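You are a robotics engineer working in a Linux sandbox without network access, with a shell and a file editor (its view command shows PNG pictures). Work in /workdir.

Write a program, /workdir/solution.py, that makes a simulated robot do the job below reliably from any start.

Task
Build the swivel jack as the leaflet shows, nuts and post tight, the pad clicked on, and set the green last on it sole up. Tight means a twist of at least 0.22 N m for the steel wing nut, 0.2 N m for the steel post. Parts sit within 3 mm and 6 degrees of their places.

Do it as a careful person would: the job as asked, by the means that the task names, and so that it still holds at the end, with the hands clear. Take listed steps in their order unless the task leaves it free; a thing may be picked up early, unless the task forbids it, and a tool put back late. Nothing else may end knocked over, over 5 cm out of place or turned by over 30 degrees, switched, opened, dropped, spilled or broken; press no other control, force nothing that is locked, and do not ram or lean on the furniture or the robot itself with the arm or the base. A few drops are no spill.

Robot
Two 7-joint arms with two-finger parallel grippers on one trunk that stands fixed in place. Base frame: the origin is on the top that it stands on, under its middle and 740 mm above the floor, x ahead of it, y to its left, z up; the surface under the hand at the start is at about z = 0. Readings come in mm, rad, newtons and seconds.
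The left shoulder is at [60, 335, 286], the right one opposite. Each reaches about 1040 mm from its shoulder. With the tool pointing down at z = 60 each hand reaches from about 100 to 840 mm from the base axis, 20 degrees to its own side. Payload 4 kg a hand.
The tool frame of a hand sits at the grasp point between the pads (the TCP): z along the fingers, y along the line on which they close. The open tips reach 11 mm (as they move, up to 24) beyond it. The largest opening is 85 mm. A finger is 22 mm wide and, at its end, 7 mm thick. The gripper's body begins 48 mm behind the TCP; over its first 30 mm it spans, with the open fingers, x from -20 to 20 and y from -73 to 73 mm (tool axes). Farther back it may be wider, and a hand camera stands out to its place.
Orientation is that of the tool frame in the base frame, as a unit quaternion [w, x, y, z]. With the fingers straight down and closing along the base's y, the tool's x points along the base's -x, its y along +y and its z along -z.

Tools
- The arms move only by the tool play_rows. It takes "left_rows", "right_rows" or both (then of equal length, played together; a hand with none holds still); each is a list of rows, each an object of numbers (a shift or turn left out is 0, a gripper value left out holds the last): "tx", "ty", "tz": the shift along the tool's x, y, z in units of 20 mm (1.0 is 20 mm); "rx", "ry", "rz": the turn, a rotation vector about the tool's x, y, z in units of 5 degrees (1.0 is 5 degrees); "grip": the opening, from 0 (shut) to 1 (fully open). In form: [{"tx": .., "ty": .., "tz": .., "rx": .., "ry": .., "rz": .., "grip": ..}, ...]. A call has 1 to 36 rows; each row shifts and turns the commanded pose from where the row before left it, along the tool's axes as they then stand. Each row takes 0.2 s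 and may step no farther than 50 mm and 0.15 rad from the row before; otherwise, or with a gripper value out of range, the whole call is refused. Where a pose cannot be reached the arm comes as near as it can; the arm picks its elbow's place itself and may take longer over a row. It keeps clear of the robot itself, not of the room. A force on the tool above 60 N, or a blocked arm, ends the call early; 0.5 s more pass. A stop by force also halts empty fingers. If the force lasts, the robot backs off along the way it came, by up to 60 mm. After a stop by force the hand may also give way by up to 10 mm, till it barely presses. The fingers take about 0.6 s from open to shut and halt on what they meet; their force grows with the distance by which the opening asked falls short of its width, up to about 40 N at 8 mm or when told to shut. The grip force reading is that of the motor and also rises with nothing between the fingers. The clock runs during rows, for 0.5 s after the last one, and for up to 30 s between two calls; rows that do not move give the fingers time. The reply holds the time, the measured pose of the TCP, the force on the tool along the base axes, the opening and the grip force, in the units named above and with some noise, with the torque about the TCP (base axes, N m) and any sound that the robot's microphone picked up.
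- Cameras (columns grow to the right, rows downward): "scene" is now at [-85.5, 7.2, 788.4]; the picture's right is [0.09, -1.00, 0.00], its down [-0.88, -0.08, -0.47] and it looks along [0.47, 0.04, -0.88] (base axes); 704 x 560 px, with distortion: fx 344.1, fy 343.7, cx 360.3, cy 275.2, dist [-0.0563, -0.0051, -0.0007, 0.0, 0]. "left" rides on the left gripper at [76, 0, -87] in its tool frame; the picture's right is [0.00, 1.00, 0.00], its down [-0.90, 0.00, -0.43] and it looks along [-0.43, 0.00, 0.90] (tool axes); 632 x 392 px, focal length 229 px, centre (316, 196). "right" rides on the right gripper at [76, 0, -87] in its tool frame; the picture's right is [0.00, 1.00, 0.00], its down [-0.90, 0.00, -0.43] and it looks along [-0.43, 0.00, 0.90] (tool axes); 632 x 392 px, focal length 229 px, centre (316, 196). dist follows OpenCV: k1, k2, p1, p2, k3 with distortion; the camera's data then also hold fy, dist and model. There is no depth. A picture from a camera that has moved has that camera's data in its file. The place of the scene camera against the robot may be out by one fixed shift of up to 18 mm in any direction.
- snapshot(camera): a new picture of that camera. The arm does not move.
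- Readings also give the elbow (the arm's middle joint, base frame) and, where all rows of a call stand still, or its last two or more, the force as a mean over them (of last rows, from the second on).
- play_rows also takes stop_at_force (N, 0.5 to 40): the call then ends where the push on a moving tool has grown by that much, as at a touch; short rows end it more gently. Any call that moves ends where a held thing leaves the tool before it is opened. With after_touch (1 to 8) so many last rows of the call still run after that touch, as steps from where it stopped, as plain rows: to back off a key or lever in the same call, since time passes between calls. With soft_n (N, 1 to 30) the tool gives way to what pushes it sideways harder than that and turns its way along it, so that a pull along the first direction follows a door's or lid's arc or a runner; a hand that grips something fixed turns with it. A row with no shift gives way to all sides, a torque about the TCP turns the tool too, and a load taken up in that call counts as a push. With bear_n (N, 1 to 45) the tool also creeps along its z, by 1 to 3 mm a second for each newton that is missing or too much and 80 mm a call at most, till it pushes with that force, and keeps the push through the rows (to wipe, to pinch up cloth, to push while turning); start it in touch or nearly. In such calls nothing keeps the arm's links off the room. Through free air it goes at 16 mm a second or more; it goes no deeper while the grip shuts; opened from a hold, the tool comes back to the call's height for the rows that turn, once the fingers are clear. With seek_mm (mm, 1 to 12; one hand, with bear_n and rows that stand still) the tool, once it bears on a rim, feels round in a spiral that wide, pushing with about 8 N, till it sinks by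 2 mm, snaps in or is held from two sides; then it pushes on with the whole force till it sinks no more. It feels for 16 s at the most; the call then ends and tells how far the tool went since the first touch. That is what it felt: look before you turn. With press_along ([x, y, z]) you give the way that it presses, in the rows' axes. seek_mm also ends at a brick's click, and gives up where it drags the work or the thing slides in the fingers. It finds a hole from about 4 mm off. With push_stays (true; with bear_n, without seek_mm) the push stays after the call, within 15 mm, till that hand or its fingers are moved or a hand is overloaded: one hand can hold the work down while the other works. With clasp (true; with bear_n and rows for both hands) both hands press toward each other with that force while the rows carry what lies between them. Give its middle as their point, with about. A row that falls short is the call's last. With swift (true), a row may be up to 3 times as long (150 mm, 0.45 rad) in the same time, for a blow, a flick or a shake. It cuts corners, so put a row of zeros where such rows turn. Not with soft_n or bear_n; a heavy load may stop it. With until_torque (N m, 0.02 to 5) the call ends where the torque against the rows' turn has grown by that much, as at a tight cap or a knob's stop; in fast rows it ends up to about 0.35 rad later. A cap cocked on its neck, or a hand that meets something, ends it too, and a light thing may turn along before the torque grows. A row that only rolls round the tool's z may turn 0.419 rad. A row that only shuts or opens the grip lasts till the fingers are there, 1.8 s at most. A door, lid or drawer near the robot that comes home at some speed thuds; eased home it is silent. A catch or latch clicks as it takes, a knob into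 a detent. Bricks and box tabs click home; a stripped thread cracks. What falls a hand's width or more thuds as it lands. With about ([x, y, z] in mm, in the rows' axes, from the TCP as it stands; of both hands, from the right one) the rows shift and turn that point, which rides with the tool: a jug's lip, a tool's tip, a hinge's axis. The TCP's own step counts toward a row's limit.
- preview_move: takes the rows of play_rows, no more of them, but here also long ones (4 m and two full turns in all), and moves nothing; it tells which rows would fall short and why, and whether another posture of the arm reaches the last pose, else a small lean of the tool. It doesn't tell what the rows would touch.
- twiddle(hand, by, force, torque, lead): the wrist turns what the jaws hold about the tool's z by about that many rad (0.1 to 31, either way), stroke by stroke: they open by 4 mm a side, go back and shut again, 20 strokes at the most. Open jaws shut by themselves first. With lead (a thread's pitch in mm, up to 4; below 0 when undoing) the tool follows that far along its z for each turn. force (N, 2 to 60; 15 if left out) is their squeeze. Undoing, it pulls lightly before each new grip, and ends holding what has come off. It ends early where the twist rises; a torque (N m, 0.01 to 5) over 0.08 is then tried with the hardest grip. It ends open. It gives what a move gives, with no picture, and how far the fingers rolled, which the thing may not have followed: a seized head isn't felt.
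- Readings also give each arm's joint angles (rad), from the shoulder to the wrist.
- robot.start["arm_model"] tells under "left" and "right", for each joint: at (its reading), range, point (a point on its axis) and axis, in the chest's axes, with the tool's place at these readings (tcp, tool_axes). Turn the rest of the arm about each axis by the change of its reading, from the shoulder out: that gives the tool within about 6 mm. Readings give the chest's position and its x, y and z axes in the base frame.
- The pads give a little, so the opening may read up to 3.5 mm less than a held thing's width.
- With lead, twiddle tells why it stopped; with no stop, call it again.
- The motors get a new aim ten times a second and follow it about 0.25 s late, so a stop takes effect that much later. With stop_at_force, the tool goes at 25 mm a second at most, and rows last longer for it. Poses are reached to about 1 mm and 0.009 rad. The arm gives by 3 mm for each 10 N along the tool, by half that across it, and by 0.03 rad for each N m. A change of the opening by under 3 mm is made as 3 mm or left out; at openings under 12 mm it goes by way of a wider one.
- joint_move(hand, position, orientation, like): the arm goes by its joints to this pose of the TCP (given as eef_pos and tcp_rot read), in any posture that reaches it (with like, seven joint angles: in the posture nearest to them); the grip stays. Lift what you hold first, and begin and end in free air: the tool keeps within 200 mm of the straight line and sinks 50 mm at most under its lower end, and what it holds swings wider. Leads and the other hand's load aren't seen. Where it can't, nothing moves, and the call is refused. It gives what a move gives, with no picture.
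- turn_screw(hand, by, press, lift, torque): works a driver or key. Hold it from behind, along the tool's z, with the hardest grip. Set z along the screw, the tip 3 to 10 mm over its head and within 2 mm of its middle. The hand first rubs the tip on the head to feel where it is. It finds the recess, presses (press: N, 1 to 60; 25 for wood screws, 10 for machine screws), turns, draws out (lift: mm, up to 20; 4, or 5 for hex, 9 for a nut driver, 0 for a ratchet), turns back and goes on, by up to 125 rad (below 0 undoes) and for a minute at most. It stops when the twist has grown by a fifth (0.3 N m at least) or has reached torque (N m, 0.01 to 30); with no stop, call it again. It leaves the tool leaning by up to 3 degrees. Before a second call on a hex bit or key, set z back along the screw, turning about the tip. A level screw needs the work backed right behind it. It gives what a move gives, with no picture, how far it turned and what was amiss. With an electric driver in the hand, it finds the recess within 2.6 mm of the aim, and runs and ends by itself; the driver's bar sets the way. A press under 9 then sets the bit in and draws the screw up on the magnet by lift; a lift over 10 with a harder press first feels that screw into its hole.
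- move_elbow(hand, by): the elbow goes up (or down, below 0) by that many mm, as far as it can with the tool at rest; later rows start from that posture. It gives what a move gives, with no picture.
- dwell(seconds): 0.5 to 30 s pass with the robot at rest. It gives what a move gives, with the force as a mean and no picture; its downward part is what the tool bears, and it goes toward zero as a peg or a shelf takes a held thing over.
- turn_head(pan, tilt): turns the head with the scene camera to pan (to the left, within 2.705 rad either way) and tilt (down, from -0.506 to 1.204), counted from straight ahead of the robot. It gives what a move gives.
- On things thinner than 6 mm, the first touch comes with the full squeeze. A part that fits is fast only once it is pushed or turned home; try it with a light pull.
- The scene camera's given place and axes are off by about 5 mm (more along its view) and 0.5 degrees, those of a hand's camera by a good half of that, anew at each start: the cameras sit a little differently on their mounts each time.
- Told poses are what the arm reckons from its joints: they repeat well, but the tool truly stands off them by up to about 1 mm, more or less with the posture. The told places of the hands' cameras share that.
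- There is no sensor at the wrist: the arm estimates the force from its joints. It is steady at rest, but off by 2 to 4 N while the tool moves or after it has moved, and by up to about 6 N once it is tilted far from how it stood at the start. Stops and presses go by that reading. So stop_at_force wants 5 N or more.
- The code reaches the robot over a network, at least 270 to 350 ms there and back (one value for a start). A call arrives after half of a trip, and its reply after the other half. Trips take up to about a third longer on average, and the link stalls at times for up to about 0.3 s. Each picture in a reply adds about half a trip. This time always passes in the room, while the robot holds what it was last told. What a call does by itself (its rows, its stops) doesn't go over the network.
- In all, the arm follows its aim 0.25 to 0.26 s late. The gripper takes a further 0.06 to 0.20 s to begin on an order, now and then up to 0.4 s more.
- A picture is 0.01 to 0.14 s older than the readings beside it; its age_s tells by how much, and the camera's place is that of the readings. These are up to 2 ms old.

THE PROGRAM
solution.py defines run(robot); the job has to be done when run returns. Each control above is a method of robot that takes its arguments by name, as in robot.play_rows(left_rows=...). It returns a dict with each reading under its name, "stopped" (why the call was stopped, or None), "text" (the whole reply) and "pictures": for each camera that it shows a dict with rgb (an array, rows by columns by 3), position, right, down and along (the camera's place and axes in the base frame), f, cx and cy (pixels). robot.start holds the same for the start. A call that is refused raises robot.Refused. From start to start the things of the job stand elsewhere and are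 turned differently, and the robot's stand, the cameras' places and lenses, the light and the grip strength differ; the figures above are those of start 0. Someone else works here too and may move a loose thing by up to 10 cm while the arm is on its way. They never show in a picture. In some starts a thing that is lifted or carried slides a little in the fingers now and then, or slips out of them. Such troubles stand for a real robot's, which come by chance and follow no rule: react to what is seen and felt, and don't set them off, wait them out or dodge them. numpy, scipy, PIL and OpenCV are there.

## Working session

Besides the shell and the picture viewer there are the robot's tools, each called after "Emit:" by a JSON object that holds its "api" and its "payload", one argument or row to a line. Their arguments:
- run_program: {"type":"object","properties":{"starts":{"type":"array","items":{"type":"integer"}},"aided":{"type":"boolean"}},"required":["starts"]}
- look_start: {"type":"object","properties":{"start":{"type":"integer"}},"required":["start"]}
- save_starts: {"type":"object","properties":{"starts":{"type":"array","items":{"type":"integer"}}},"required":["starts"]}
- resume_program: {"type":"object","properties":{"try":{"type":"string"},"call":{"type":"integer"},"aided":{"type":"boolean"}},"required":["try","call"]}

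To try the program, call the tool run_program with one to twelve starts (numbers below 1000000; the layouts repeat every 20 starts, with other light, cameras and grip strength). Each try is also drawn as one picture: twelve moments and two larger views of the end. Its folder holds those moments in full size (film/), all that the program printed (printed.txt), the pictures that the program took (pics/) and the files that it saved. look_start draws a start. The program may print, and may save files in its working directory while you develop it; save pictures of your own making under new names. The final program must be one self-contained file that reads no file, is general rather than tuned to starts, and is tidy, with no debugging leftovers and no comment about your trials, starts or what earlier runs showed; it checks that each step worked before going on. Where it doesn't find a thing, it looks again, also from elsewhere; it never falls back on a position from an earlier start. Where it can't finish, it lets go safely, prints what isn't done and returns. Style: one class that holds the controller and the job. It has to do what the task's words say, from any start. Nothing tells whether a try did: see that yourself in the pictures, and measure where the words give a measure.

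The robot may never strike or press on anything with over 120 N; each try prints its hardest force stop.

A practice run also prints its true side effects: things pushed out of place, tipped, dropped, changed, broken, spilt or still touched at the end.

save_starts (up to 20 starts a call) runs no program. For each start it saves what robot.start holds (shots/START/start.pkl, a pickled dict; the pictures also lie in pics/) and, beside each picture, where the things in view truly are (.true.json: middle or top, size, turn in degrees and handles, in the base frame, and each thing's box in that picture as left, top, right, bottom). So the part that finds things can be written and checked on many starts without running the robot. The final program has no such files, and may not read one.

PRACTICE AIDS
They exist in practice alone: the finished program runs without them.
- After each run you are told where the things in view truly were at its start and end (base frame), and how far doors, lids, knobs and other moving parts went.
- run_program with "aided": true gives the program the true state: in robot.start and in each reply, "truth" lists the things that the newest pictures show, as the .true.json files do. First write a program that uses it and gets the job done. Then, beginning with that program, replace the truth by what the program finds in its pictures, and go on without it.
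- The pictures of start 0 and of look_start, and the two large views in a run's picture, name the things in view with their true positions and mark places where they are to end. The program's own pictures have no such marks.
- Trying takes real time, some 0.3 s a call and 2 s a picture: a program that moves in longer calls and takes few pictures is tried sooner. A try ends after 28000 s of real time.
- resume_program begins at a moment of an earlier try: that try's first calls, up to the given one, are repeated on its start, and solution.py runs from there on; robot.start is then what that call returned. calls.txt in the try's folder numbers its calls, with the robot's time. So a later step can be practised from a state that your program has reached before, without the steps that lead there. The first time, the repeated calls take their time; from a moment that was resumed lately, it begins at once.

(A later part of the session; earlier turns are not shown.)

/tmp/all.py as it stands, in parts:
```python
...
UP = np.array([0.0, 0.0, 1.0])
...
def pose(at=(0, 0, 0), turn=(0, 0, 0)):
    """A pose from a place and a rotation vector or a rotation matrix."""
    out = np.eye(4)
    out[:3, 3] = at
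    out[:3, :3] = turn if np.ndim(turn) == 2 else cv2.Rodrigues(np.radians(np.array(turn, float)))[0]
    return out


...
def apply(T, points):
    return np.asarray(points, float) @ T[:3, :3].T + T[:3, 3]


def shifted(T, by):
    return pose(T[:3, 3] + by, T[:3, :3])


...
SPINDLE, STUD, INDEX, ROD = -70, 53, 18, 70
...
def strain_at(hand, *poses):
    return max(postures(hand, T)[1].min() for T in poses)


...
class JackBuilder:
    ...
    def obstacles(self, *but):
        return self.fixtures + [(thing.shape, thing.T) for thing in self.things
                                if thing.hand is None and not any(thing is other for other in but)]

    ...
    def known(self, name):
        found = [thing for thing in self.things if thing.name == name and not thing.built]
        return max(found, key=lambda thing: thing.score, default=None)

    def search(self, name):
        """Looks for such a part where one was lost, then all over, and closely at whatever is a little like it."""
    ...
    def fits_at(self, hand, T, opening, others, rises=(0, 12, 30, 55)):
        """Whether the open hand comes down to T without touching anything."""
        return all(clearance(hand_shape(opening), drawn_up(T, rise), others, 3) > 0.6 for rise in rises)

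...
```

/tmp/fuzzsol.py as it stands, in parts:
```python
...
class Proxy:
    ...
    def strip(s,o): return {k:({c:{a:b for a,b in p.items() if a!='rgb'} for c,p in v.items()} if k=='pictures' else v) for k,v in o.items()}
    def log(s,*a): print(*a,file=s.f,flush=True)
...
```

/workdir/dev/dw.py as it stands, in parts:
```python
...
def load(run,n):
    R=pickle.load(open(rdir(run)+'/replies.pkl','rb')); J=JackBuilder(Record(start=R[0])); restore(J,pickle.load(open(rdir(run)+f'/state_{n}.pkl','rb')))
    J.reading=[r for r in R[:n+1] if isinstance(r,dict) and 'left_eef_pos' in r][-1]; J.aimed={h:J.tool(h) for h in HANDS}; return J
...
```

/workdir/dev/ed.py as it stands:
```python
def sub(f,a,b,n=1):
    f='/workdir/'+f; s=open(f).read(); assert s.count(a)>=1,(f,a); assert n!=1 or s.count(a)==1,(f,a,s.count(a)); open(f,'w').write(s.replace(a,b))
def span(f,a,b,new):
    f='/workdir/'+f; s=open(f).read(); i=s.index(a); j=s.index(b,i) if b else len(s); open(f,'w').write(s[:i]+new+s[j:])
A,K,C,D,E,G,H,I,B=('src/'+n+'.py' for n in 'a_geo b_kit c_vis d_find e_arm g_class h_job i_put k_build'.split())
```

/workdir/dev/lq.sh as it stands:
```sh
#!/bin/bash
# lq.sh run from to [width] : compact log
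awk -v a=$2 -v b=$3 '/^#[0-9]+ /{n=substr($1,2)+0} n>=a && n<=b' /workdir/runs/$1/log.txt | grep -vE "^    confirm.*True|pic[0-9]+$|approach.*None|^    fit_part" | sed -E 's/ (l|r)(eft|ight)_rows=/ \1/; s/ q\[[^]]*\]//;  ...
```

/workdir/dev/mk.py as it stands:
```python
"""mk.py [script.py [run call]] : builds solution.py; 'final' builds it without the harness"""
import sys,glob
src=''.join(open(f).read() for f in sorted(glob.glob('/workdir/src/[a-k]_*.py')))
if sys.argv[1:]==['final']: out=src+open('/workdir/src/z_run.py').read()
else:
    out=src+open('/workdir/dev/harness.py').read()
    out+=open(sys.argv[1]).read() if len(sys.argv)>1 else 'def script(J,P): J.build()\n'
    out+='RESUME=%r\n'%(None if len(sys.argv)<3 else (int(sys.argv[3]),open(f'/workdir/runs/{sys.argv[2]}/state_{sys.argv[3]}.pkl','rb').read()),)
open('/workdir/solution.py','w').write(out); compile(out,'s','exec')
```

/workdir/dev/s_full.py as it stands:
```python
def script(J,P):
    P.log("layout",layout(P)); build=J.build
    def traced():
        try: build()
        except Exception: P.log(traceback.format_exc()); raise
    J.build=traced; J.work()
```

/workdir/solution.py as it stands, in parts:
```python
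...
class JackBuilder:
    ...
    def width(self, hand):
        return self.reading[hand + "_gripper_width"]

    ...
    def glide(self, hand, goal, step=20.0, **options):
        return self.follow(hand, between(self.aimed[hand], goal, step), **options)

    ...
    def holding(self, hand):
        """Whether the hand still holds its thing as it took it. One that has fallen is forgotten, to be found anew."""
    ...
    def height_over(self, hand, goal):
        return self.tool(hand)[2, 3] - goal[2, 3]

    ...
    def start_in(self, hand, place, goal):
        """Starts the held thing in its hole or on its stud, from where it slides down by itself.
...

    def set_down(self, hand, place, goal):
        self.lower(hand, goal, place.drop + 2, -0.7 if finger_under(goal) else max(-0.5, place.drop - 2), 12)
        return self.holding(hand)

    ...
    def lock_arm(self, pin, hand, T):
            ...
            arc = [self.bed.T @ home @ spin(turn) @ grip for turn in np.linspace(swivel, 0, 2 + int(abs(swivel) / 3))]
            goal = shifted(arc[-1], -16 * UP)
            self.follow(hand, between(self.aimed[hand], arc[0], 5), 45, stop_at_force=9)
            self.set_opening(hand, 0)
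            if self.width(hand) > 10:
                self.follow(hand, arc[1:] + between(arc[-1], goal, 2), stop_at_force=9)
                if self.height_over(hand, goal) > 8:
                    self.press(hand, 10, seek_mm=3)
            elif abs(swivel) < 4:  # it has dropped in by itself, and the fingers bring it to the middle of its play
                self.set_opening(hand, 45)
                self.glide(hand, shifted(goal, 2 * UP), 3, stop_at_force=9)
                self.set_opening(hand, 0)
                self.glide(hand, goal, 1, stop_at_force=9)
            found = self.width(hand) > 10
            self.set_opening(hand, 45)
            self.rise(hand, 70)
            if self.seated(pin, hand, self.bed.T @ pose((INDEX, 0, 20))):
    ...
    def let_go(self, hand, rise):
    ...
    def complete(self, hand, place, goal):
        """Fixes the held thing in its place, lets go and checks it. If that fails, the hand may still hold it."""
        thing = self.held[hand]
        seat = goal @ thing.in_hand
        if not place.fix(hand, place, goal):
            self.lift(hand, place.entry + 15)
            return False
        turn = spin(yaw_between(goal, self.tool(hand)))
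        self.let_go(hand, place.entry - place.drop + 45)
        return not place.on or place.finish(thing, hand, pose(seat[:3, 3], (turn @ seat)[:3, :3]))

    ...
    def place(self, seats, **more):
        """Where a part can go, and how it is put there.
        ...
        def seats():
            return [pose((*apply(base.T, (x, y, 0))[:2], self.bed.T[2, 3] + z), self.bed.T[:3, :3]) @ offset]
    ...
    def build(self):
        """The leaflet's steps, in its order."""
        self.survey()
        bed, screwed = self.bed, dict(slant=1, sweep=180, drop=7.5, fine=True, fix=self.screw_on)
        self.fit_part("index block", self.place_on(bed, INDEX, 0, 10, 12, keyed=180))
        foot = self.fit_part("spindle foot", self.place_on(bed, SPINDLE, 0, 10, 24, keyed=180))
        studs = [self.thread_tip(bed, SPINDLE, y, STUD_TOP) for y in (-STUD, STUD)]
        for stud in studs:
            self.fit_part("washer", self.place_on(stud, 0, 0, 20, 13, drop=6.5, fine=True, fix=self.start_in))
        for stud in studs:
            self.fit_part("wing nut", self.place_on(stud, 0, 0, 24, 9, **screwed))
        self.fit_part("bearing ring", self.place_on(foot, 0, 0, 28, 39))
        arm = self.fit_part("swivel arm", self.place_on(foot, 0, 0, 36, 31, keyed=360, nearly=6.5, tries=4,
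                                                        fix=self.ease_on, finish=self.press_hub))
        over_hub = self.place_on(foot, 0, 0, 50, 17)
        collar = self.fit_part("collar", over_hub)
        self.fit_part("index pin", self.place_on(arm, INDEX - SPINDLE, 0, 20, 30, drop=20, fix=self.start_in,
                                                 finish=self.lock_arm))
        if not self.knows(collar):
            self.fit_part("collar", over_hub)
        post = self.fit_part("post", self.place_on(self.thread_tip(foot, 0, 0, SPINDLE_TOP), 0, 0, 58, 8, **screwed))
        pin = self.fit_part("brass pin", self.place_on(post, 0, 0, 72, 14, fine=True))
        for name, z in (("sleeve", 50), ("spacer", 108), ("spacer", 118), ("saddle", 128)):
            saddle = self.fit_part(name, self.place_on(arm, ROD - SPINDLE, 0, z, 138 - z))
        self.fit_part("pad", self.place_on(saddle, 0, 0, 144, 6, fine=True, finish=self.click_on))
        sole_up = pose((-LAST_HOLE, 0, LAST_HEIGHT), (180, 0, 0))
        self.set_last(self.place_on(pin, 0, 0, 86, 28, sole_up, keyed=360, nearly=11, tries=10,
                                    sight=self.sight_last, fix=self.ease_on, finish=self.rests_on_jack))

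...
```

View /workdir/view/a.png

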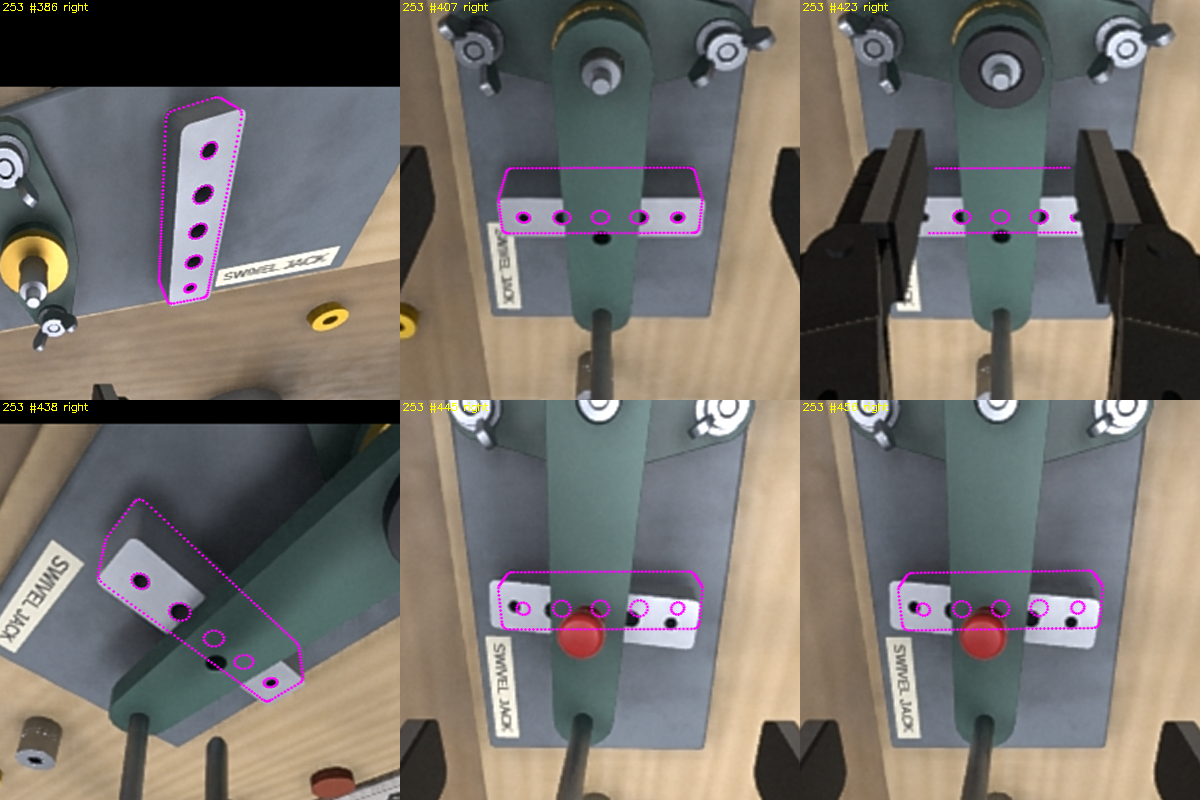

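```bash
cd /workdir && dev/lq.sh 044_start180 434 452 220 | grep -v "refit_bed"; cat > /tmp/pin.py <<'E'
import re,glob
for d in sorted(glob.glob('runs/04[24679]_*')+glob.glob('runs/050_*')):
    L=open(d+'/log.txt').read().split('\n')
    e=[i for i,l in enumerate(L) if 'fit_part index pin done' in l]; s=[i for i,l in enumerate(L) if 'fit_part collar done' in l]
    if not e: continue
    seg=L[s[0]:e[0]]; k=[i for i,l in enumerate(seg) if l.strip().startswith('start_in')]
    if not k: continue
    k=k[-1]; h=re.search(r'h=([\d.]+)',seg[k-1]); 
    import numpy as np
    from scipy.spatial.transform import Rotation
    v=[float(x) for x in re.search(r'\[(.*)\]',seg[k]).group(1).split()]; M=Rotation.from_rotvec(np.radians(v[3:])).as_matrix()
    ws=[re.search(r' w([\d.]+)',l).group(1) for l in seg[k:] if l.startswith('#') and ' w' in l and re.search(r' w([\d.]+)',l)]
    print(d[5:].replace('_start',':'),'h',h and h.group(1),'slant %.0f'%np.degrees(np.arccos(min(1,-M[2,2]))),'fell' if '0.0' in ws else 'on block','seek' if any('seek_mm' in l for l in seg[k:]) else '',end=' | ')
E
python3 /tmp/pin.py
```

```text
#434 t884 r14 sf=9 p[483.7,-179.3,60.6] F[-2.1,1.9,1.1] Mz0.02 w36.0 stops so far: 1
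#435 t886 r1 p[483.8,-179.2,61.0] F[-2.0,2.0,1.5] Mz0.02 w17.5 stops so far: 1
 held index pin w17.5 in_hand [-0.1 0.5 34.6] seems [0.5 -0. -0.8] turn -0.5
#437 t888 r8 sf=14 p[483.5,-179.3,100.7] F[-2.1,2.6,0.4] Mz0.06 w17.5 stops so far: 1
 take -> True 
#439 t892 r13 p[251.3,46.0,161.1] F[0.1,2.2,-0.5] Mz-0.04 w17.5 stops so far: 1
 regard index pin still [0.4 -0.4 -0.4] turn -1.1 sup 0.60
 refit swivel arm [-0.3 0.2 -0. ] sup0.49
#441 t894 r3 p[252.3,45.8,127.3] F[-1.5,4.1,-0.9] Mz-0.03 w17.5 stops so far: 1
#442 t897 r8 sf=6 p[250.9,45.9,114.8] F[-1.3,1.8,0.6] Mz0.1 w17.5 stops so far: 1
 lower h=20.3 of 30 off(tool) [-0.7 0. ]
 start_in right . [251.5 45.7 94.5 -173.8 46.8 0.1] -> True 
#443 t898 r1 p[250.5,45.1,114.1] F[0.1,-0.1,0.4] Mz-0.01 w26.8 stops so far: 2,the hardest at 60 N r1 the force on the tool passed its limit at 60 N (the readings are from after the stop)
#444 t900 r3 p[250.4,46.2,170.3] F[0.3,2.7,-3.1] Mz-0.13 w26.5 stops so far: 2,the hardest at 60 N
#446 t904 r16 p[250.4,45.7,171.2] F[-0.8,0.9,-1.1] Mz-0.24 w85.2 stops so far: 2,the hardest at 60 N
 refit swivel arm [-0.5 ] sup0.25
#448 t908 c1 r12 sf=9 p[242.3,47.1,115.8] F[-0.7,3.1,2.0] Mz0.07 w45.2 stops so far: 2,the hardest at 60 N
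#449 t910 r1 p[242.4,47.5,116.3] F[-0.6,3.9,2.5] Mz0.04 w15.5 stops so far: 2,the hardest at 60 N
#450 t912 r10 sf=9 p[250.7,49.8,108.1] F[-1.0,6.2,2.1] Mz-0.06 w15.5 stops so far: 2,the hardest at 60 N r10 FORCE
#451 t914 r1 p[250.7,49.9,108.3] F[-0.4,2.2,1.5] Mz-0.07 w30.0 stops so far: 2,the hardest at 60 N
#452 t916 r4 p[250.6,47.0,168.8] F[-0.1,0.5,-0.7] Mz-0.02 w30.0 stops so far: 2,the hardest at 60 N
042:150 h 20.3 slant 50 fell  | 042:151 h 19.7 slant 35 on block  | 042:152 h 19.5 slant 36 fell  | 042:153 h 19.8 slant 36 fell  | 042:154 h 20.1 slant 49 fell  | 042:155 h 19.5 slant 36 fell  | 042:156 h 19.8 slant 36 fell  | 042:157 h 20.3 slant 50 fell  | 042:158 h 20.7 slant 50 fell  | 042:159 h 19.5 slant 36 fell  | 044:165 h 19.6 slant 50 fell  | 044:166 h 20.2 slant 43 fell  | 044:167 h 20.2 slant 35 fell  | 044:168 h 19.7 slant 50 fell  | 044:169 h 19.8 slant 51 fell  | 044:170 h 20.4 slant 50 fell  | 044:172 h 19.5 slant 50 fell  | 044:176 h 19.6 slant 50 fell  | 044:178 h 20.3 slant 36 on block  | 044:180 h 21.1 slant 43 fell  | 046:181 h 19.9 slant 43 fell  | 046:183 h 20.2 slant 50 fell  | 046:184 h 19.5 slant 51 fell  | 046:187 h 20.0 slant 36 fell  | 046:189 h 20.0 slant 50 fell  | 046:191 h 20.6 slant 36 fell  | 046:196 h 20.4 slant 36 fell  | 046:197 h 19.6 slant 43 on block  | 046:200 h 20.5 slant 0 fell  | 047:202 h 20.1 slant 50 fell  | 047:205 h 19.7 slant 50 fell  | 047:206 h 20.2 slant 47 fell  | 047:210 h 19.5 slant 50 fell  | 047:213 h 19.8 slant 36 fell  | 047:214 h 19.7 slant 50 fell  | 047:215 h 20.0 slant 50 fell  | 047:217 h 20.5 slant 43 fell  | 047:219 h 19.5 slant 43 fell  | 049:220 h 19.7 slant 0 fell  | 049:221 h 20.4 slant 50 fell  | 049:223 h 19.0 slant 36 fell  | 049:224 h 19.8 slant 49 on block  | 049:226 h 20.5 slant 43 fell  |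 049:230 h 19.6 slant 50 fell  | 049:232 h 20.0 slant 36 fell  | 049:236 h 20.3 slant 36 fell  | 049:239 h 20.0 slant 36 fell  | 050:228 h 19.5 slant 50 on block  | 050:242 h 19.6 slant 50 fell  | 050:245 h 19.8 slant 50 fell  | 050:247 h 19.6 slant 36 on block  | 050:249 h 20.1 slant 50 fell  | 050:251 h 20.3 slant 36 fell  | 050:253 h 19.3 slant 36 fell seek | 050:254 h 20.5 slant 50 fell  | 050:257 h 19.6 slant 43 fell  | 050:258 h 19.8 slant 43 fell  | 
```

```bash
cd /workdir && cat > /tmp/pin2.py <<'E'
exec(open('/workdir/dev/dw.py').read())
import re
out=[]
for d in sorted(glob.glob('runs/04[679]_*')+glob.glob('runs/050_*')):
    L=open(d+'/log.txt').read().split('\n')
    e=[i for i,l in enumerate(L) if 'fit_part index pin done' in l]; s=[i for i,l in enumerate(L) if 'fit_part collar done' in l]
    if not e: continue
    n=int(re.search(r'call (\d+)',L[s[0]]).group(1)); seg=L[s[0]:e[0]]; k=[i for i,l in enumerate(seg) if l.strip().startswith('start_in')][-1]
    v=[float(x) for x in re.search(r'\[(.*)\]',seg[k]).group(1).split()]; goal=pose(v[:3],v[3:]); hand=seg[k].split()[1]
    J=load(d[5:],n); others=J.obstacles(J.known('index pin'))
    z=next((z for z in (1,2,3,5,8,11,14) if J.fits_at(hand,shifted(goal,z*UP),27,others)),None)
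    arm=[t for t in J.things if t.name=='swivel arm'][0]
    mid=(apply(J.bed.T,(INDEX,0,0))-apply(arm.T,(88,0,0)))@J.bed.T[:3,1]
    out.append(f"{d[-3:]}:{z}/{mid:.1f}/{strain_at(hand,shifted(goal,2*UP)):.1f}")
print(' '.join(out))
E
time python3 /tmp/pin2.py; grep -n "start_in\|lock_arm" dev/harness.py | cut -c1-200
```

```text
181:1/0.1/0.0 183:1/0.5/0.0 184:1/-0.2/0.0 187:1/0.0/0.0 189:1/-0.4/0.1 191:1/-0.6/0.0 196:1/-0.8/0.0 197:1/0.0/0.0 200:1/-0.5/0.0 202:1/-0.5/0.0 205:1/0.1/0.0 206:1/0.3/0.0 210:1/-0.2/0.0 213:1/-0.1/0.0 214:1/-0.5/0.0 215:1/0.1/0.0 217:1/-0.1/0.0 219:1/0.4/0.0 220:1/-0.2/0.0 221:1/0.3/0.0 223:1/-0.5/0.0 224:1/-0.6/0.0 226:1/0.2/0.0 230:1/0.0/0.0 232:1/-1.2/0.0 236:1/-0.2/0.0 239:1/-0.1/0.0 228:2/-0.8/0.0 242:1/0.1/0.0 245:1/-0.2/0.0 247:1/0.0/0.0 249:1/0.4/0.0 251:1/-0.6/0.0 253:1/-0.4/0.0 254:1/-0.4/0.0 257:1/-0.3/0.0 258:1/0.6/0.0
83:TRACED=['spot','confirm','approach','take','regard','refit','lower','slide_in','seated','untwist','hand_over','screw_on','click_on','start_in','lock_arm','shift','press_wings','unroll','note_held',
real	0m0.999s
user	0m0.903s
sys	0m0.068s
```

```bash
cd /workdir && cat > /tmp/e5.py <<'E'
exec(open('/workdir/dev/ed.py').read())
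sub(I,'''    def set_down(self, hand, place, goal):''','''    def lead_in(self, hand, place, goal):
        """Starts the index pin in the swivel arm and leads it on into the block, since its fall can jolt the jack.

        Where it meets the block's top, the arm is swung a little with it. If that fails, it is left standing there.
        """
        if not self.start_in(hand, place, goal):
            return False
        start, sideways = self.aimed[hand], self.bed.T[:3, 1]
        off = (apply(self.bed.T, (INDEX, 0, 0)) - place.seats()[0][:3, 3]) @ sideways
        room = self.fits_at(hand, shifted(goal, 3 * UP), self.width(hand) + 9, self.obstacles())
        for aside in (0, 1.2, -1.2, 2.4, -2.4) if room and abs(off) < 6 else ():
            over = shifted(start, (off + aside) * sideways)
            self.glide(hand, over, 3)
            self.glide(hand, shifted(over, (2 - place.drop) * UP), 1.2, stop_at_force=6)
            if self.height_over(hand, goal) < 12 or not self.holding(hand):
                break
        return self.holding(hand)

    def set_down(self, hand, place, goal):''')
sub(I,"self.let_go(hand, place.entry - place.drop + 45)","self.let_go(hand, place.entry + 45 - min(place.drop, self.height_over(hand, goal)))")
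sub(I,"# it has dropped in by itself, and the fingers","# it is in already, and the fingers")
sub(B,"drop=20, fix=self.start_in,","drop=20, fix=self.lead_in,")
E
python3 /tmp/e5.py; awk 'length>120' src/*.py; sed -i "s/'start_in','lock_arm'/'start_in','lead_in','lock_arm'/" dev/harness.py
for d in runs/049_* runs/050_* runs/048_*; do echo $d $(stat -c %y $d/pics/$(ls -tr $d/pics | head -1) | cut -c12-19) $(stat -c %y $d/solution.py | cut -c12-19) $(stat -c %y $d/film.png | cut -c12-19); done; sed -n 1,82p dev/harness.py | cut -c1-220
```

```text
runs/049_start220 00:00:00 06:36:41 00:00:00
runs/049_start221 00:00:00 06:36:41 00:00:00
runs/049_start223 00:00:00 06:36:42 00:00:00
runs/049_start224 00:00:00 06:36:40 00:00:00
runs/049_start226 00:00:00 06:36:54 00:00:00
runs/049_start228 00:00:00 06:36:26 00:00:00
runs/049_start230 00:00:00 06:36:55 00:00:00
runs/049_start232 00:00:00 06:36:28 00:00:00
runs/049_start236 00:00:00 06:36:28 00:00:00
runs/049_start239 00:00:00 06:36:28 00:00:00
runs/050_start228 00:00:00 07:33:38 00:00:00
runs/050_start242 00:00:00 07:33:25 00:00:00
runs/050_start245 00:00:00 07:33:14 00:00:00
runs/050_start247 00:00:00 07:33:13 00:00:00
runs/050_start249 00:00:00 07:33:14 00:00:00
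runs/050_start251 00:00:00 07:33:27 00:00:00
runs/050_start253 00:00:00 07:33:38 00:00:00
runs/050_start254 00:00:00 07:33:26 00:00:00
runs/050_start257 00:00:00 07:33:14 00:00:00
runs/050_start258 00:00:00 07:33:27 00:00:00
runs/048_start208 00:00:00 06:11:34 00:00:00

# ---- dev harness
import pickle, time, traceback, sys
np.set_printoptions(suppress=True, precision=1, linewidth=220)
def rv(T): return np.r_[T[:3,3],np.degrees(Rotation.from_matrix(T[:3,:3]).as_rotvec())]
class Proxy:
    def __init__(s, robot, base=0):
        s.r=robot; s.pics=0; s.h='left'; s.start=robot.start; s.Refused=robot.Refused; s.n=base; s.rec=[s.strip(robot.start)]; s.f=open('log.txt','w'); s.t=robot.start.get('time_s',0); s.cpu=time.process_time()
    def strip(s,o): return {k:({c:{a:b for a,b in p.items() if a!='rgb'} for c,p in v.items()} if k=='pictures' else v) for k,v in o.items()}
    def log(s,*a): print(*a,file=s.f,flush=True)
    def __getattr__(s,name):
        def f(**kw):
            cpu=time.process_time()-s.cpu
            try: o=getattr(s.r,name)(**kw)
            except s.Refused as e: s.n+=1; s.log('REFUSED',name,e); s.rec.append(str(e)); raise
            s.rec.append(s.strip(o)); s.cpu=time.process_time()
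            s.n+=1; s.rec[-1]['kw']=kw; s.rec[-1]['name']=name
            h=s.h=kw.get('hand') or ('left' if 'left_rows' in kw else 'right' if 'right_rows' in kw else s.h); opt={k:(len(v) if k.endswith('rows') else v) for k,v in kw.items() if k not in('position','orientation','like
            if h+'_eef_pos' in o:
                s.t=o['time_s']; extra=[l for l in o['text'].split('\n') if not l.startswith(('left_','right_','left joints','right joints','time_s','chest','head','truth'))]
                s.log(f"#{s.n} t{s.t:.0f} c{cpu:.0f} {name if name!='play_rows' else ''} {' '.join(f'{k}={v}' for k,v in opt.items())} p{o[h+'_eef_pos']} F{o[h+'_wrist_force']} M{o[h+'_moment']} w{o[h+'_gripper_width']} 
            elif name=='snapshot': s.pics+=1; s.log(f'#{s.n} c{cpu:.0f} pic{s.pics}')
            elif 'every row is in' not in o['text']: s.log(f"#{s.n} c{cpu:.1f} {name} {opt}", o['text'][:200].replace('\n',' ') if name!='snapshot' and 'every row is in' not in o['text'] else '')
            return o
        return f
def state_of(J):
    def th(t): return {k:v for k,v in vars(t).items() if k not in('shape','views')}
    return dict(mount=J.mount,wood=J.wood,home=J.fixtures[-1][1],things=[th(t) for t in J.things])
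def restore(J,st):
    J.mount,J.wood=st['mount'],st['wood']; J.set_out(shifted(st['home'],2*UP)); J.things=[Record(**t,shape=KINDS.get(t['name'],BED),views=[]) for t in st['things']]; J.bed=J.things[0]
    if J.bed.T[2,3]<13:
        J.move_bed(shifted(J.bed.T,2*UP)); J.mount={k:m@pose((0,0,-2*(k in HANDS))) for k,m in J.mount.items()}
    for t in J.things:
        t.score=getattr(t,'score',1.0)
        if t.hand: J.held[t.hand]=t
def brief(x):
    if isinstance(x,np.ndarray) and x.shape==(4,4): return str(rv(x))
    if isinstance(x,Record):
        if hasattr(x,'name') and hasattr(x,'T'): return f"<{x.name} {rv(x.T)} s{getattr(x,'score',0):.2f}>"
        if hasattr(x,'grip'): return f"<plan {x.hand} c{x.cost:.1f} at{rv(x.at)[:3]} lean{tilt_of(x.grip@pose(turn=(0,180,0))):.0f} slant{tilt_of(x.at@pose(turn=(0,180,0))):.0f} open{x.opening}>"
        return '.'
    if isinstance(x,(float,np.floating)): return f'{x:.2f}'
    if isinstance(x,(list,tuple)): return '['+' '.join(map(brief,x[:4]))+']'
    return str(x)[:40]
def instrument(J,P):
    def wrap(name):
        g=getattr(J,name)
        def f(*a,**k):
            before={id(t):(t.T,getattr(t,'in_hand',None)) for t in J.things}; bed=J.bed.T if J.bed else None
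            ob=getattr(a[1],'on_bed',None) if name=='refit' else None
            if name=='regard': t=J.held[a[0]]; o,os_=t.in_hand,t.seems
            washeld=name=='put_down' and J.held[a[0]]
            r=g(*a,**k); extra=''
            if name=='regard':
                sup,S=J.seeming(a[0],t.seems,a[1],(3,2,2)); mid=t.shape.middle
                P.log(f"    regard {t.name} {'SLID' if t.in_hand is not o else 'still'} {apply(S,mid)-apply(os_,mid)} turn {(os_[:3,:3]@turn_between(os_,S))[1]:.1f} sup {sup:.2f}"); return r
            if name=='note_held':
                t=a[1]; P.log(f"    held {t.name} w{t.width} in_hand {apply(t.in_hand,t.shape.middle)} seems {apply(t.seems,t.shape.middle)-apply(t.in_hand,t.shape.middle)} turn {(t.in_hand[:3,:3]@turn_between(t.in_hand,
            if name in('untwist','unroll') and not r: return r
            if name=='tell_sides' and a[1].T is before[id(a[1])][0]: return r
            if name=='put_down' and not washeld: return r
            if name=='refit_bed': P.log(f"    refit_bed {(J.bed.T-bed)[:3,3]} yaw{yaw_between(bed,J.bed.T):.2f} sup{edge_support(BED,J.bed.T,[a[0]],J.obstacles(J.bed)+J.carried()):.2f} {r}"); return r
            if name=='pinpoint': P.log(f"    pinpoint moved {(r[0]-a[2])[:3,3]} share(tool) {J.tool(a[0])[:3,:3].T@r[1]} sup{edge_support(a[1],r[0],[a[3]],a[4]()):.2f}"); return r
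            if name=='lower': P.log(f"    lower h={J.height_over(a[0],a[1]):.1f} of {a[2]} off(tool) {(J.tool(a[0])[:3,:3].T@(J.tool(a[0])-a[1])[:3,3])[:2]}"); return r
            if name=='refit':
                if a[1] is not J.bed: P.log(f"    refit {a[1].name} {(a[1].T-J.bed.T@ob)[:3,3]} sup{edge_support(a[1].shape,a[1].T,[a[0]],J.in_front_of(a[1])):.2f}")
                return r
            if name=='sight_last':
                t=J.held[a[0]]; T=J.tool(a[0])@t.in_hand; tr=[x for x in J.reading.get('truth',[]) if x['name']=='green last']
                P.log(f"    sight_last {r} moved hole {apply(t.in_hand,(LAST_HOLE,0,109))-apply(before[id(t)][1],(LAST_HOLE,0,109))} turn {turn_between(before[id(t)][1],t.in_hand)} centre {apply(T,t.shape.middle)} yaw {h
            if name=='seated': extra=''
            if name=='confirm': extra=f"by {a[0].T[:3,3]-before[id(a[0])][0][:3,3]}"
            if name=='spot': extra=' '.join(brief(t) for t in J.things if id(t) not in before)
            if name!='spot' or extra: P.log('   ',name,' '.join(map(brief,a)) if name not in('refit','spot') else '','->',brief(r),extra)
            if name in STEPS: pickle.dump(state_of(J),open(f'state_{P.n}.pkl','wb')); P.log('=====',name,brief(a[0]) if a else '',f'done at call {P.n} t {P.t}')
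            return r
        setattr(J,name,f)
    for name in TRACED+STEPS:
        if hasattr(J,name): wrap(name)
LAYOUTS={0: [441, 410], 1: [469, 516], 2: [459, 377], 3: [502, 475], 4: [409, 427], 5: [406, 499], 6: [518, 468], 7: [424, 480], 8: [453, 507], 9: [456, 440], 10: [441, 604], 11: [475, 531], 12: [459, 377], 13: [478, 417
def layout(P): return min(LAYOUTS,key=lambda n:sum(np.abs(np.array(LAYOUTS[n])-x['centre'][:2]).sum() for x in P.start.get('truth',[]) if x['name']=='green last'))
STEPS=['survey','fit_part','set_last']
```

```bash
cd /workdir; diff -r src_050 src; python3 dev/mk.py dev/s_full.py; timeout 400 python3 dev/fake.py /workdir/states/state_1.pkl 1 | tail -3
```

```text
diff -r src_050/i_put.py src/i_put.py
211a212,229
>     def lead_in(self, hand, place, goal):
>         """Starts the index pin in the swivel arm and leads it on into the block, since its fall can jolt the jack.
> 
>         Where it meets the block's top, the arm is swung a little with it. If that fails, it is left standing there.
>         """
>         if not self.start_in(hand, place, goal):
>             return False
>         start, sideways = self.aimed[hand], self.bed.T[:3, 1]
>         off = (apply(self.bed.T, (INDEX, 0, 0)) - place.seats()[0][:3, 3]) @ sideways
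>         room = self.fits_at(hand, shifted(goal, 3 * UP), self.width(hand) + 9, self.obstacles())
>         for aside in (0, 1.2, -1.2, 2.4, -2.4) if room and abs(off) < 6 else ():
>             over = shifted(start, (off + aside) * sideways)
>             self.glide(hand, over, 3)
>             self.glide(hand, shifted(over, (2 - place.drop) * UP), 1.2, stop_at_force=6)
>             if self.height_over(hand, goal) < 12 or not self.holding(hand):
>                 break
>         return self.holding(hand)
> 
382c400
<             elif abs(swivel) < 4:  # it has dropped in by itself, and the fingers bring it to the middle of its play
---
>             elif abs(swivel) < 4:  # it is in already, and the fingers bring it to the middle of its play
440c458
<         self.let_go(hand, place.entry - place.drop + 45)
---
>         self.let_go(hand, place.entry + 45 - min(place.drop, self.height_over(hand, goal)))
diff -r src_050/k_build.py src/k_build.py
101c101
<         self.fit_part("index pin", self.place_on(arm, INDEX - SPINDLE, 0, 20, 30, drop=20, fix=self.start_in,
---
>         self.fit_part("index pin", self.place_on(arm, INDEX - SPINDLE, 0, 20, 30, drop=20, fix=self.lead_in,
adding brass pin
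The jack is built and the last sits on it.
The pad was pressed down, but not heard to click.
```

```bash
cd /workdir; cat src/k_build.py; cat dev/s_full.py dev/s_r208.py
```

```text
    def meeting_place(self):
        """In the air between the arms, with the last on its side and its sole toward the right hand."""
        seats = [pose((450, y, 300), (-90, 0, 0)) @ spin(yaw) @ pose((45, 0, -55))
                 for y in (90, 20, 160) for yaw in (0, 180)]
        return self.place(lambda: seats, keyed=360, drop=50, slant=180)

    def hand_over(self, plan, place):
        """Passes the last to the other hand, which takes it by the sole. Returns the seat for that grip, or None."""
        giver, taker, thing = plan.hand, partner(plan.hand), self.held[plan.hand]
        if not self.travel(giver, plan.seat @ inverse(thing.in_hand)) or not self.holding(giver):
            return None
        views = [self.look(giver)]
        T = fit(thing.shape, self.tool(giver) @ thing.in_hand, views, (3, 3, 3, 3, 3, 3), (8, 6, 4, 3, 2))
        options = []
        for yaw in (0, 180):
            grip = pose((-28, 0, 14), (0, 0, yaw))
            landing = self.landing(taker, thing, place, grip, WAIST, T @ grip)
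            if landing:
                options.append((landing[0] + strain_at(taker, T @ grip) + overwound(taker, T @ grip), grip, landing[1]))
        if not options:
            return None
        _, grip, seat = min(options, key=lambda option: option[0])
        if not self.travel(taker, T @ grip @ pose((0, 0, -80)), [T @ grip], FULLY_OPEN):
            return None
        T = fit(thing.shape, T, [*views, self.look(taker)], (3, 3, 3, 3, 3, 3), (8, 6, 4, 3, 2))
        self.glide(taker, T @ grip, 5, stop_at_force=10)
        self.set_opening(taker, 0)
        if abs(self.width(taker) - WAIST) > 8:
            self.set_opening(taker, FULLY_OPEN)
            self.glide(taker, self.aimed[taker] @ pose((0, 0, -80)))
            return None
        self.held[giver] = None
        self.note_held(taker, thing, inverse(self.tool(taker)) @ T, self.look(taker))
        self.set_opening(giver, FULLY_OPEN)
        self.glide(giver, self.aimed[giver] @ pose((0, 0, -70)))
        if not self.holding(taker):
            return None
        T = fit(thing.shape, T, [self.look(giver)], (3, 3, 0.7, 1.5, 1.5, 1.5), (8, 6, 4, 3, 2), axes=T[:3, :3])
        self.note_held(taker, thing, inverse(self.tool(taker)) @ T, self.look(taker))
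        self.park(giver)
        return seat

    def sight_last(self, hand, place, goal):
        """The last hides the jack from its own hand's camera, so the other hand looks at both from two sides."""
        last, pin, views = self.held[hand], place.on, []
        for yaws in ([45, 55, 65], [95, 85, 105]):
            view = self.look_at(partner(hand), apply(pin.T, (0, 0, 70)), yaws, 240, (-70, -55))
            if view and self.refit_bed(view):
                self.refit(view, pin)
                view.pin = pin.T
                views.append(view)
            elif view:
                self.find_bed_again(partner(hand))
        self.make_way(hand)
        for view in views:
            view.T = shifted(view.T, (pin.T - view.pin)[:3, 3])
        shape, tool, sole = last.shape, self.tool(hand), self.look(hand)
        others = [*self.obstacles(), (hand_shape(WAIST).in_view, tool)]
        poses = [fit(shape, tool @ pose(turn=(0, pivot, 0)) @ last.in_hand, [*views, sole], (5, 1, 5, 1, 8, 1),
                     (10, 7, 5, 4, 3, 2, 2), others, tool[:3, :3]) for pivot in (0, 6, -6, 12, -12, 20, -20)]
        T = max(poses, key=lambda T: edge_support(shape, T, views, others))
        T = fit(shape, T, views, (2, 2, 0.3, 0.01, 0.01, 0.01), (3, 2, 2), others)
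        seen = edge_support(shape, T, views, others) > 0.2
        if seen:
            last.in_hand = inverse(tool) @ T
        return seen

    def rests_on_jack(self, last, hand, T):
        """Looks whether the last has stayed as it was set. It is not touched again once it has been let go."""
        view = self.look_at(hand, apply(T, last.shape.middle), distance=300) or self.look(hand)
        last.T = fit(last.shape, T, [view], (3, 3, 1.5, 1.5, 1.5, 3), (8, 6, 4, 3, 2))
        if max(gap(last.T, T)) > 6 or self.likeness(last.shape, last.T, [view], ()) < last.shape.least:
            raise RuntimeError("the last was not seen to sit on the jack")
        last.built, last.on_bed = True, inverse(self.bed.T) @ last.T
        return True

    def set_last(self, place):
        for _ in range(5):
            thing, plan = self.fetch("last", self.meeting_place())
            seat = self.hand_over(plan, place)
            if seat is not None and self.deliver(partner(plan.hand), seat, place):
                return thing
        raise RuntimeError("the last could not be set on the jack")

    def build(self):
        """The leaflet's steps, in its order."""
        self.survey()
        bed, screwed = self.bed, dict(slant=1, sweep=180, drop=7.5, fine=True, fix=self.screw_on)
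        self.fit_part("index block", self.place_on(bed, INDEX, 0, 10, 12, keyed=180))
        foot = self.fit_part("spindle foot", self.place_on(bed, SPINDLE, 0, 10, 24, keyed=180))
        studs = [self.thread_tip(bed, SPINDLE, y, STUD_TOP) for y in (-STUD, STUD)]
        for stud in studs:
            self.fit_part("washer", self.place_on(stud, 0, 0, 20, 13, drop=6.5, fine=True, fix=self.start_in))
        for stud in studs:
            self.fit_part("wing nut", self.place_on(stud, 0, 0, 24, 9, **screwed))
        self.fit_part("bearing ring", self.place_on(foot, 0, 0, 28, 39))
        arm = self.fit_part("swivel arm", self.place_on(foot, 0, 0, 36, 31, keyed=360, nearly=6.5, tries=4,
                                                        fix=self.ease_on, finish=self.press_hub))
        over_hub = self.place_on(foot, 0, 0, 50, 17)
        collar = self.fit_part("collar", over_hub)
        self.fit_part("index pin", self.place_on(arm, INDEX - SPINDLE, 0, 20, 30, drop=20, fix=self.lead_in,
                                                 finish=self.lock_arm))
        if not self.knows(collar):
            self.fit_part("collar", over_hub)
        post = self.fit_part("post", self.place_on(self.thread_tip(foot, 0, 0, SPINDLE_TOP), 0, 0, 58, 8, **screwed))
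        pin = self.fit_part("brass pin", self.place_on(post, 0, 0, 72, 14, fine=True))
        for name, z in (("sleeve", 50), ("spacer", 108), ("spacer", 118), ("saddle", 128)):
            saddle = self.fit_part(name, self.place_on(arm, ROD - SPINDLE, 0, z, 138 - z))
        self.fit_part("pad", self.place_on(saddle, 0, 0, 144, 6, fine=True, finish=self.click_on))
        sole_up = pose((-LAST_HOLE, 0, LAST_HEIGHT), (180, 0, 0))
        self.set_last(self.place_on(pin, 0, 0, 86, 28, sole_up, keyed=360, nearly=11, tries=10,
                                    sight=self.sight_last, fix=self.ease_on, finish=self.rests_on_jack))

    def work(self):
        """Does the job as far as it can, says what is left of it, and clears the hands."""
        try:
            self.build()
            print("The jack is built and the last sits on it.")
            if not self.snapped:
                print("The pad was pressed down, but not heard to click.")
        except Exception as trouble:
            built = [thing.name for thing in self.built()]
            left = [name for name in KINDS if built.count(name) < 1 + (name in PAIRS)]
            print(f"Stopped because {trouble}. Not fitted: {', '.join(left)}.")
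        for hand in HANDS:
            self.put_down(hand)
            self.park(hand)
def script(J,P):
    P.log("layout",layout(P)); build=J.build
    def traced():
        try: build()
        except Exception: P.log(traceback.format_exc()); raise
    J.build=traced; J.work()
def script(J,P):
    P.n=237; J.survey=lambda: None; fit=J.fit_part; done=list(J.built())
    def fit_part(name,place):
        t=next((t for t in done if t.name==name),None)
        if t is not None:
            done[:]=[x for x in done if x is not t]; return t
        if name=='bearing ring': raise RuntimeError('test over')
        return fit(name,place)
    J.fit_part=fit_part; build=J.build
    def traced():
        try: build()
        except Exception: P.log(traceback.format_exc()); raise
    J.build=traced; J.work()
```

```bash
cd /workdir; sed -n 150,235p src/i_put.py; sed -n 375,470p src/i_put.py
```

```text
        goal = seat @ inverse(thing.in_hand)
        over = self.hover(hand, goal, place.entry + 36)
        if not self.travel(hand, over, [goal, *rolled(goal, place.sweep, 60)]) or not self.holding(hand):
            return None
        if not place.on:
            return goal
        if not place.sight(hand, place, goal) or not self.holding(hand):
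            return None
        exact = place.seats()[0]
        turn = yaw_between(exact, self.tool(hand) @ thing.in_hand)
        if place.keyed:
            turn = place.keyed * round(turn / place.keyed)
        return pose(exact[:3, 3], (spin(turn) @ exact)[:3, :3]) @ inverse(thing.in_hand)

    def lower(self, hand, goal, entry, end, force):
        """Lowers the held thing until the tool is `end` above the goal or meets something."""
        if not self.glide(hand, shifted(goal, (entry + 3) * UP), 12):
            off = 0.5 * (goal - self.tool(hand))[:3, 3] * (1, 1, 0)
            inside, last = (shifted(goal, off + z * UP) for z in (max(entry - 4, end), end))
            self.follow(hand, between(self.aimed[hand], inside, 1.2) + between(inside, last, 5), stop_at_force=force)

    def height_over(self, hand, goal):
        return self.tool(hand)[2, 3] - goal[2, 3]

    def press(self, hand, force, aside=None, **options):
        """Pushes straight down with that force, on the spot or while moving aside."""
        start = self.aimed[hand]
        way = [start] * 3 if aside is None else between(start, shifted(start, aside), 2.5)
        return self.follow(hand, way, bear_n=force, press_along=(-start[2, :3]).tolist(), **options)

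    def slide_in(self, hand, place, goal):
        """Slides the held thing onto its shaft or into its hole, feeling for it if need be."""
        self.lower(hand, goal, place.entry, -0.7, 9)
        nearly = min(place.nearly, place.entry / 2)
        for width in (4, 6):
            if self.height_over(hand, goal) > nearly and self.holding(hand):
                self.rise(hand, 2)
                self.press(hand, 14, seek_mm=width)
        return self.height_over(hand, goal) < nearly and self.holding(hand)

    def ease_on(self, hand, place, goal):
        """Lowers a long thing onto its pin without feeling for it, since a push would swing it round in the fingers."""
        self.lower(hand, goal, place.entry, -0.7, 8)
        return self.height_over(hand, goal) < place.nearly and self.holding(hand)

    def start_in(self, hand, place, goal):
        """Starts the held thing in its hole or on its stud, from where it slides down by itself.

        Where it meets the rim it is lifted and tried a little aside, mostly along the camera's line of sight.
        """
        axes, sunk = spin(heading(goal[:3, 1]))[:3, [1, 0]], place.entry - 5
        for aside in [(x, 0) for x in (0, 1.6, -1.6, 3.2, -3.2)] + [*product((0.8, -0.8), (1.4, -1.4)), (0, 0)]:
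            spot = shifted(goal, axes @ aside)
            self.lower(hand, spot, place.entry, place.drop, 6)
            if not self.holding(hand):
                break
            if self.height_over(hand, spot) < sunk:
                return True
            sunk = max(sunk, self.height_over(hand, spot) - 2.5)
            self.rise(hand, place.entry + 6 - (self.aimed[hand] - spot)[2, 3])
        return False

    def lead_in(self, hand, place, goal):
        """Starts the index pin in the swivel arm and leads it on into the block, since its fall can jolt the jack.

        Where it meets the block's top, the arm is swung a little with it. If that fails, it is left standing there.
        """
        if not self.start_in(hand, place, goal):
            return False
        start, sideways = self.aimed[hand], self.bed.T[:3, 1]
        off = (apply(self.bed.T, (INDEX, 0, 0)) - place.seats()[0][:3, 3]) @ sideways
        room = self.fits_at(hand, shifted(goal, 3 * UP), self.width(hand) + 9, self.obstacles())
        for aside in (0, 1.2, -1.2, 2.4, -2.4) if room and abs(off) < 6 else ():
            over = shifted(start, (off + aside) * sideways)
            self.glide(hand, over, 3)
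            self.glide(hand, shifted(over, (2 - place.drop) * UP), 1.2, stop_at_force=6)
            if self.height_over(hand, goal) < 12 or not self.holding(hand):
                break
        return self.holding(hand)

    def set_down(self, hand, place, goal):
        self.lower(hand, goal, place.drop + 2, -0.7 if finger_under(goal) else max(-0.5, place.drop - 2), 12)
        return self.holding(hand)

    def holds_fast(self, hand):
        """Whether the held thing withstands a light pull."""
        home, knob = pose((SPINDLE, 0, 36)), pose((INDEX - SPINDLE, 0, 42 + finger_tip(18)))
        grips = [(either, knob @ pointing_down(yaw)) for either in HANDS for yaw in (0, 180)]
        grips.sort(key=lambda pair: strain_at(pair[0], arm.T @ pair[1]) + overwound(pair[0], arm.T @ pair[1])
                   + 0.5 * (pair[0] != hand))
        pin.T = T
        for hand, grip in grips[:1] + grips:
            self.make_way(hand)
            if not self.travel(hand, shifted(arm.T @ grip, 55 * UP), [shifted(arm.T @ grip, -16 * UP)], FULLY_OPEN):
                continue
            view = self.look(hand)
            self.refit_bed(view)
            if self.knows(collar) and self.hub_bare(view):  # a jolt that throws the collar off also lifts the hub
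                self.forget(collar)
                self.press_hub(arm, hand, arm.T)
                continue
            self.refit(view, arm)
            swivel = yaw_between(self.bed.T, arm.T)
            arc = [self.bed.T @ home @ spin(turn) @ grip for turn in np.linspace(swivel, 0, 2 + int(abs(swivel) / 3))]
            goal = shifted(arc[-1], -16 * UP)
            self.follow(hand, between(self.aimed[hand], arc[0], 5), 45, stop_at_force=9)
            self.set_opening(hand, 0)
            if self.width(hand) > 10:
                self.follow(hand, arc[1:] + between(arc[-1], goal, 2), stop_at_force=9)
                if self.height_over(hand, goal) > 8:
                    self.press(hand, 10, seek_mm=3)
            elif abs(swivel) < 4:  # it is in already, and the fingers bring it to the middle of its play
                self.set_opening(hand, 45)
                self.glide(hand, shifted(goal, 2 * UP), 3, stop_at_force=9)
                self.set_opening(hand, 0)
                self.glide(hand, goal, 1, stop_at_force=9)
            found = self.width(hand) > 10
            self.set_opening(hand, 45)
            self.rise(hand, 70)
            if self.seated(pin, hand, self.bed.T @ pose((INDEX, 0, 20))):
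                arm.built, arm.on_bed = True, home
                self.move_bed(self.bed.T)
                return True
            if not found:
                break
        return False

    def let_go(self, hand, rise):
        thing = self.held[hand]
        if thing:
            thing.T = self.settled(thing.shape, self.levelled(thing.shape, self.tool(hand) @ thing.in_hand))
            thing.hand, thing.views, self.held[hand] = None, [], None
            self.set_opening(hand, thing.width + (5 if finger_under(self.aimed[hand]) else 9))
        if finger_under(self.aimed[hand]):
            self.glide(hand, drawn_up(self.aimed[hand], 45), 4)
        self.rise(hand, rise)

    def lift(self, hand, by):
        """Lifts what the hand holds, or lets go of it if it turns out to be stuck fast."""
        start = self.aimed[hand]
        if self.glide(hand, shifted(start, by * UP), 5, stop_at_force=14):
            if self.holding(hand) and self.height_over(hand, start) < 10:
                self.glide(hand, start, 5)
                self.let_go(hand, 30)
            self.rise(hand, by, 5)

    def seated(self, thing, hand, T):
        """Looks, if need be from another side, whether the thing sits at T, and if so counts it as built."""
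        shape, thing.on_bed, least = thing.shape, inverse(self.bed.T) @ T, 0.24 if thing.name == "washer" else 0.17
        for again in (False, True):
            view = self.look_at(hand, T[:3, 3], distance=200 + shape.radius) if again else self.look(hand)
            if view is not None:
                thing.built = True
                self.refit_bed(view)
                self.refit(view, thing)
                support = edge_support(shape, thing.T, [view], self.obstacles(thing))
                thing.built = support > least and shows_colour(shape, thing.T, view)
                if thing.built:
                    return True
        return False

    def complete(self, hand, place, goal):
        """Fixes the held thing in its place, lets go and checks it. If that fails, the hand may still hold it."""
        thing = self.held[hand]
        seat = goal @ thing.in_hand
        if not place.fix(hand, place, goal):
            self.lift(hand, place.entry + 15)
            return False
        turn = spin(yaw_between(goal, self.tool(hand)))
        self.let_go(hand, place.entry + 45 - min(place.drop, self.height_over(hand, goal)))
        return not place.on or place.finish(thing, hand, pose(seat[:3, 3], (turn @ seat)[:3, :3]))

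    def deliver(self, hand, seat, place):
        """Takes the held thing to the place and puts it there, from another side if the first does not serve."""
        thing = self.held[hand]
        for _ in range(place.tries):
            goal = self.aim(hand, place, seat)
            if goal is not None:
                seat = goal @ thing.in_hand
                if slant_of(goal) > place.slant + 5:
                    break
                if self.complete(hand, place, goal):
```

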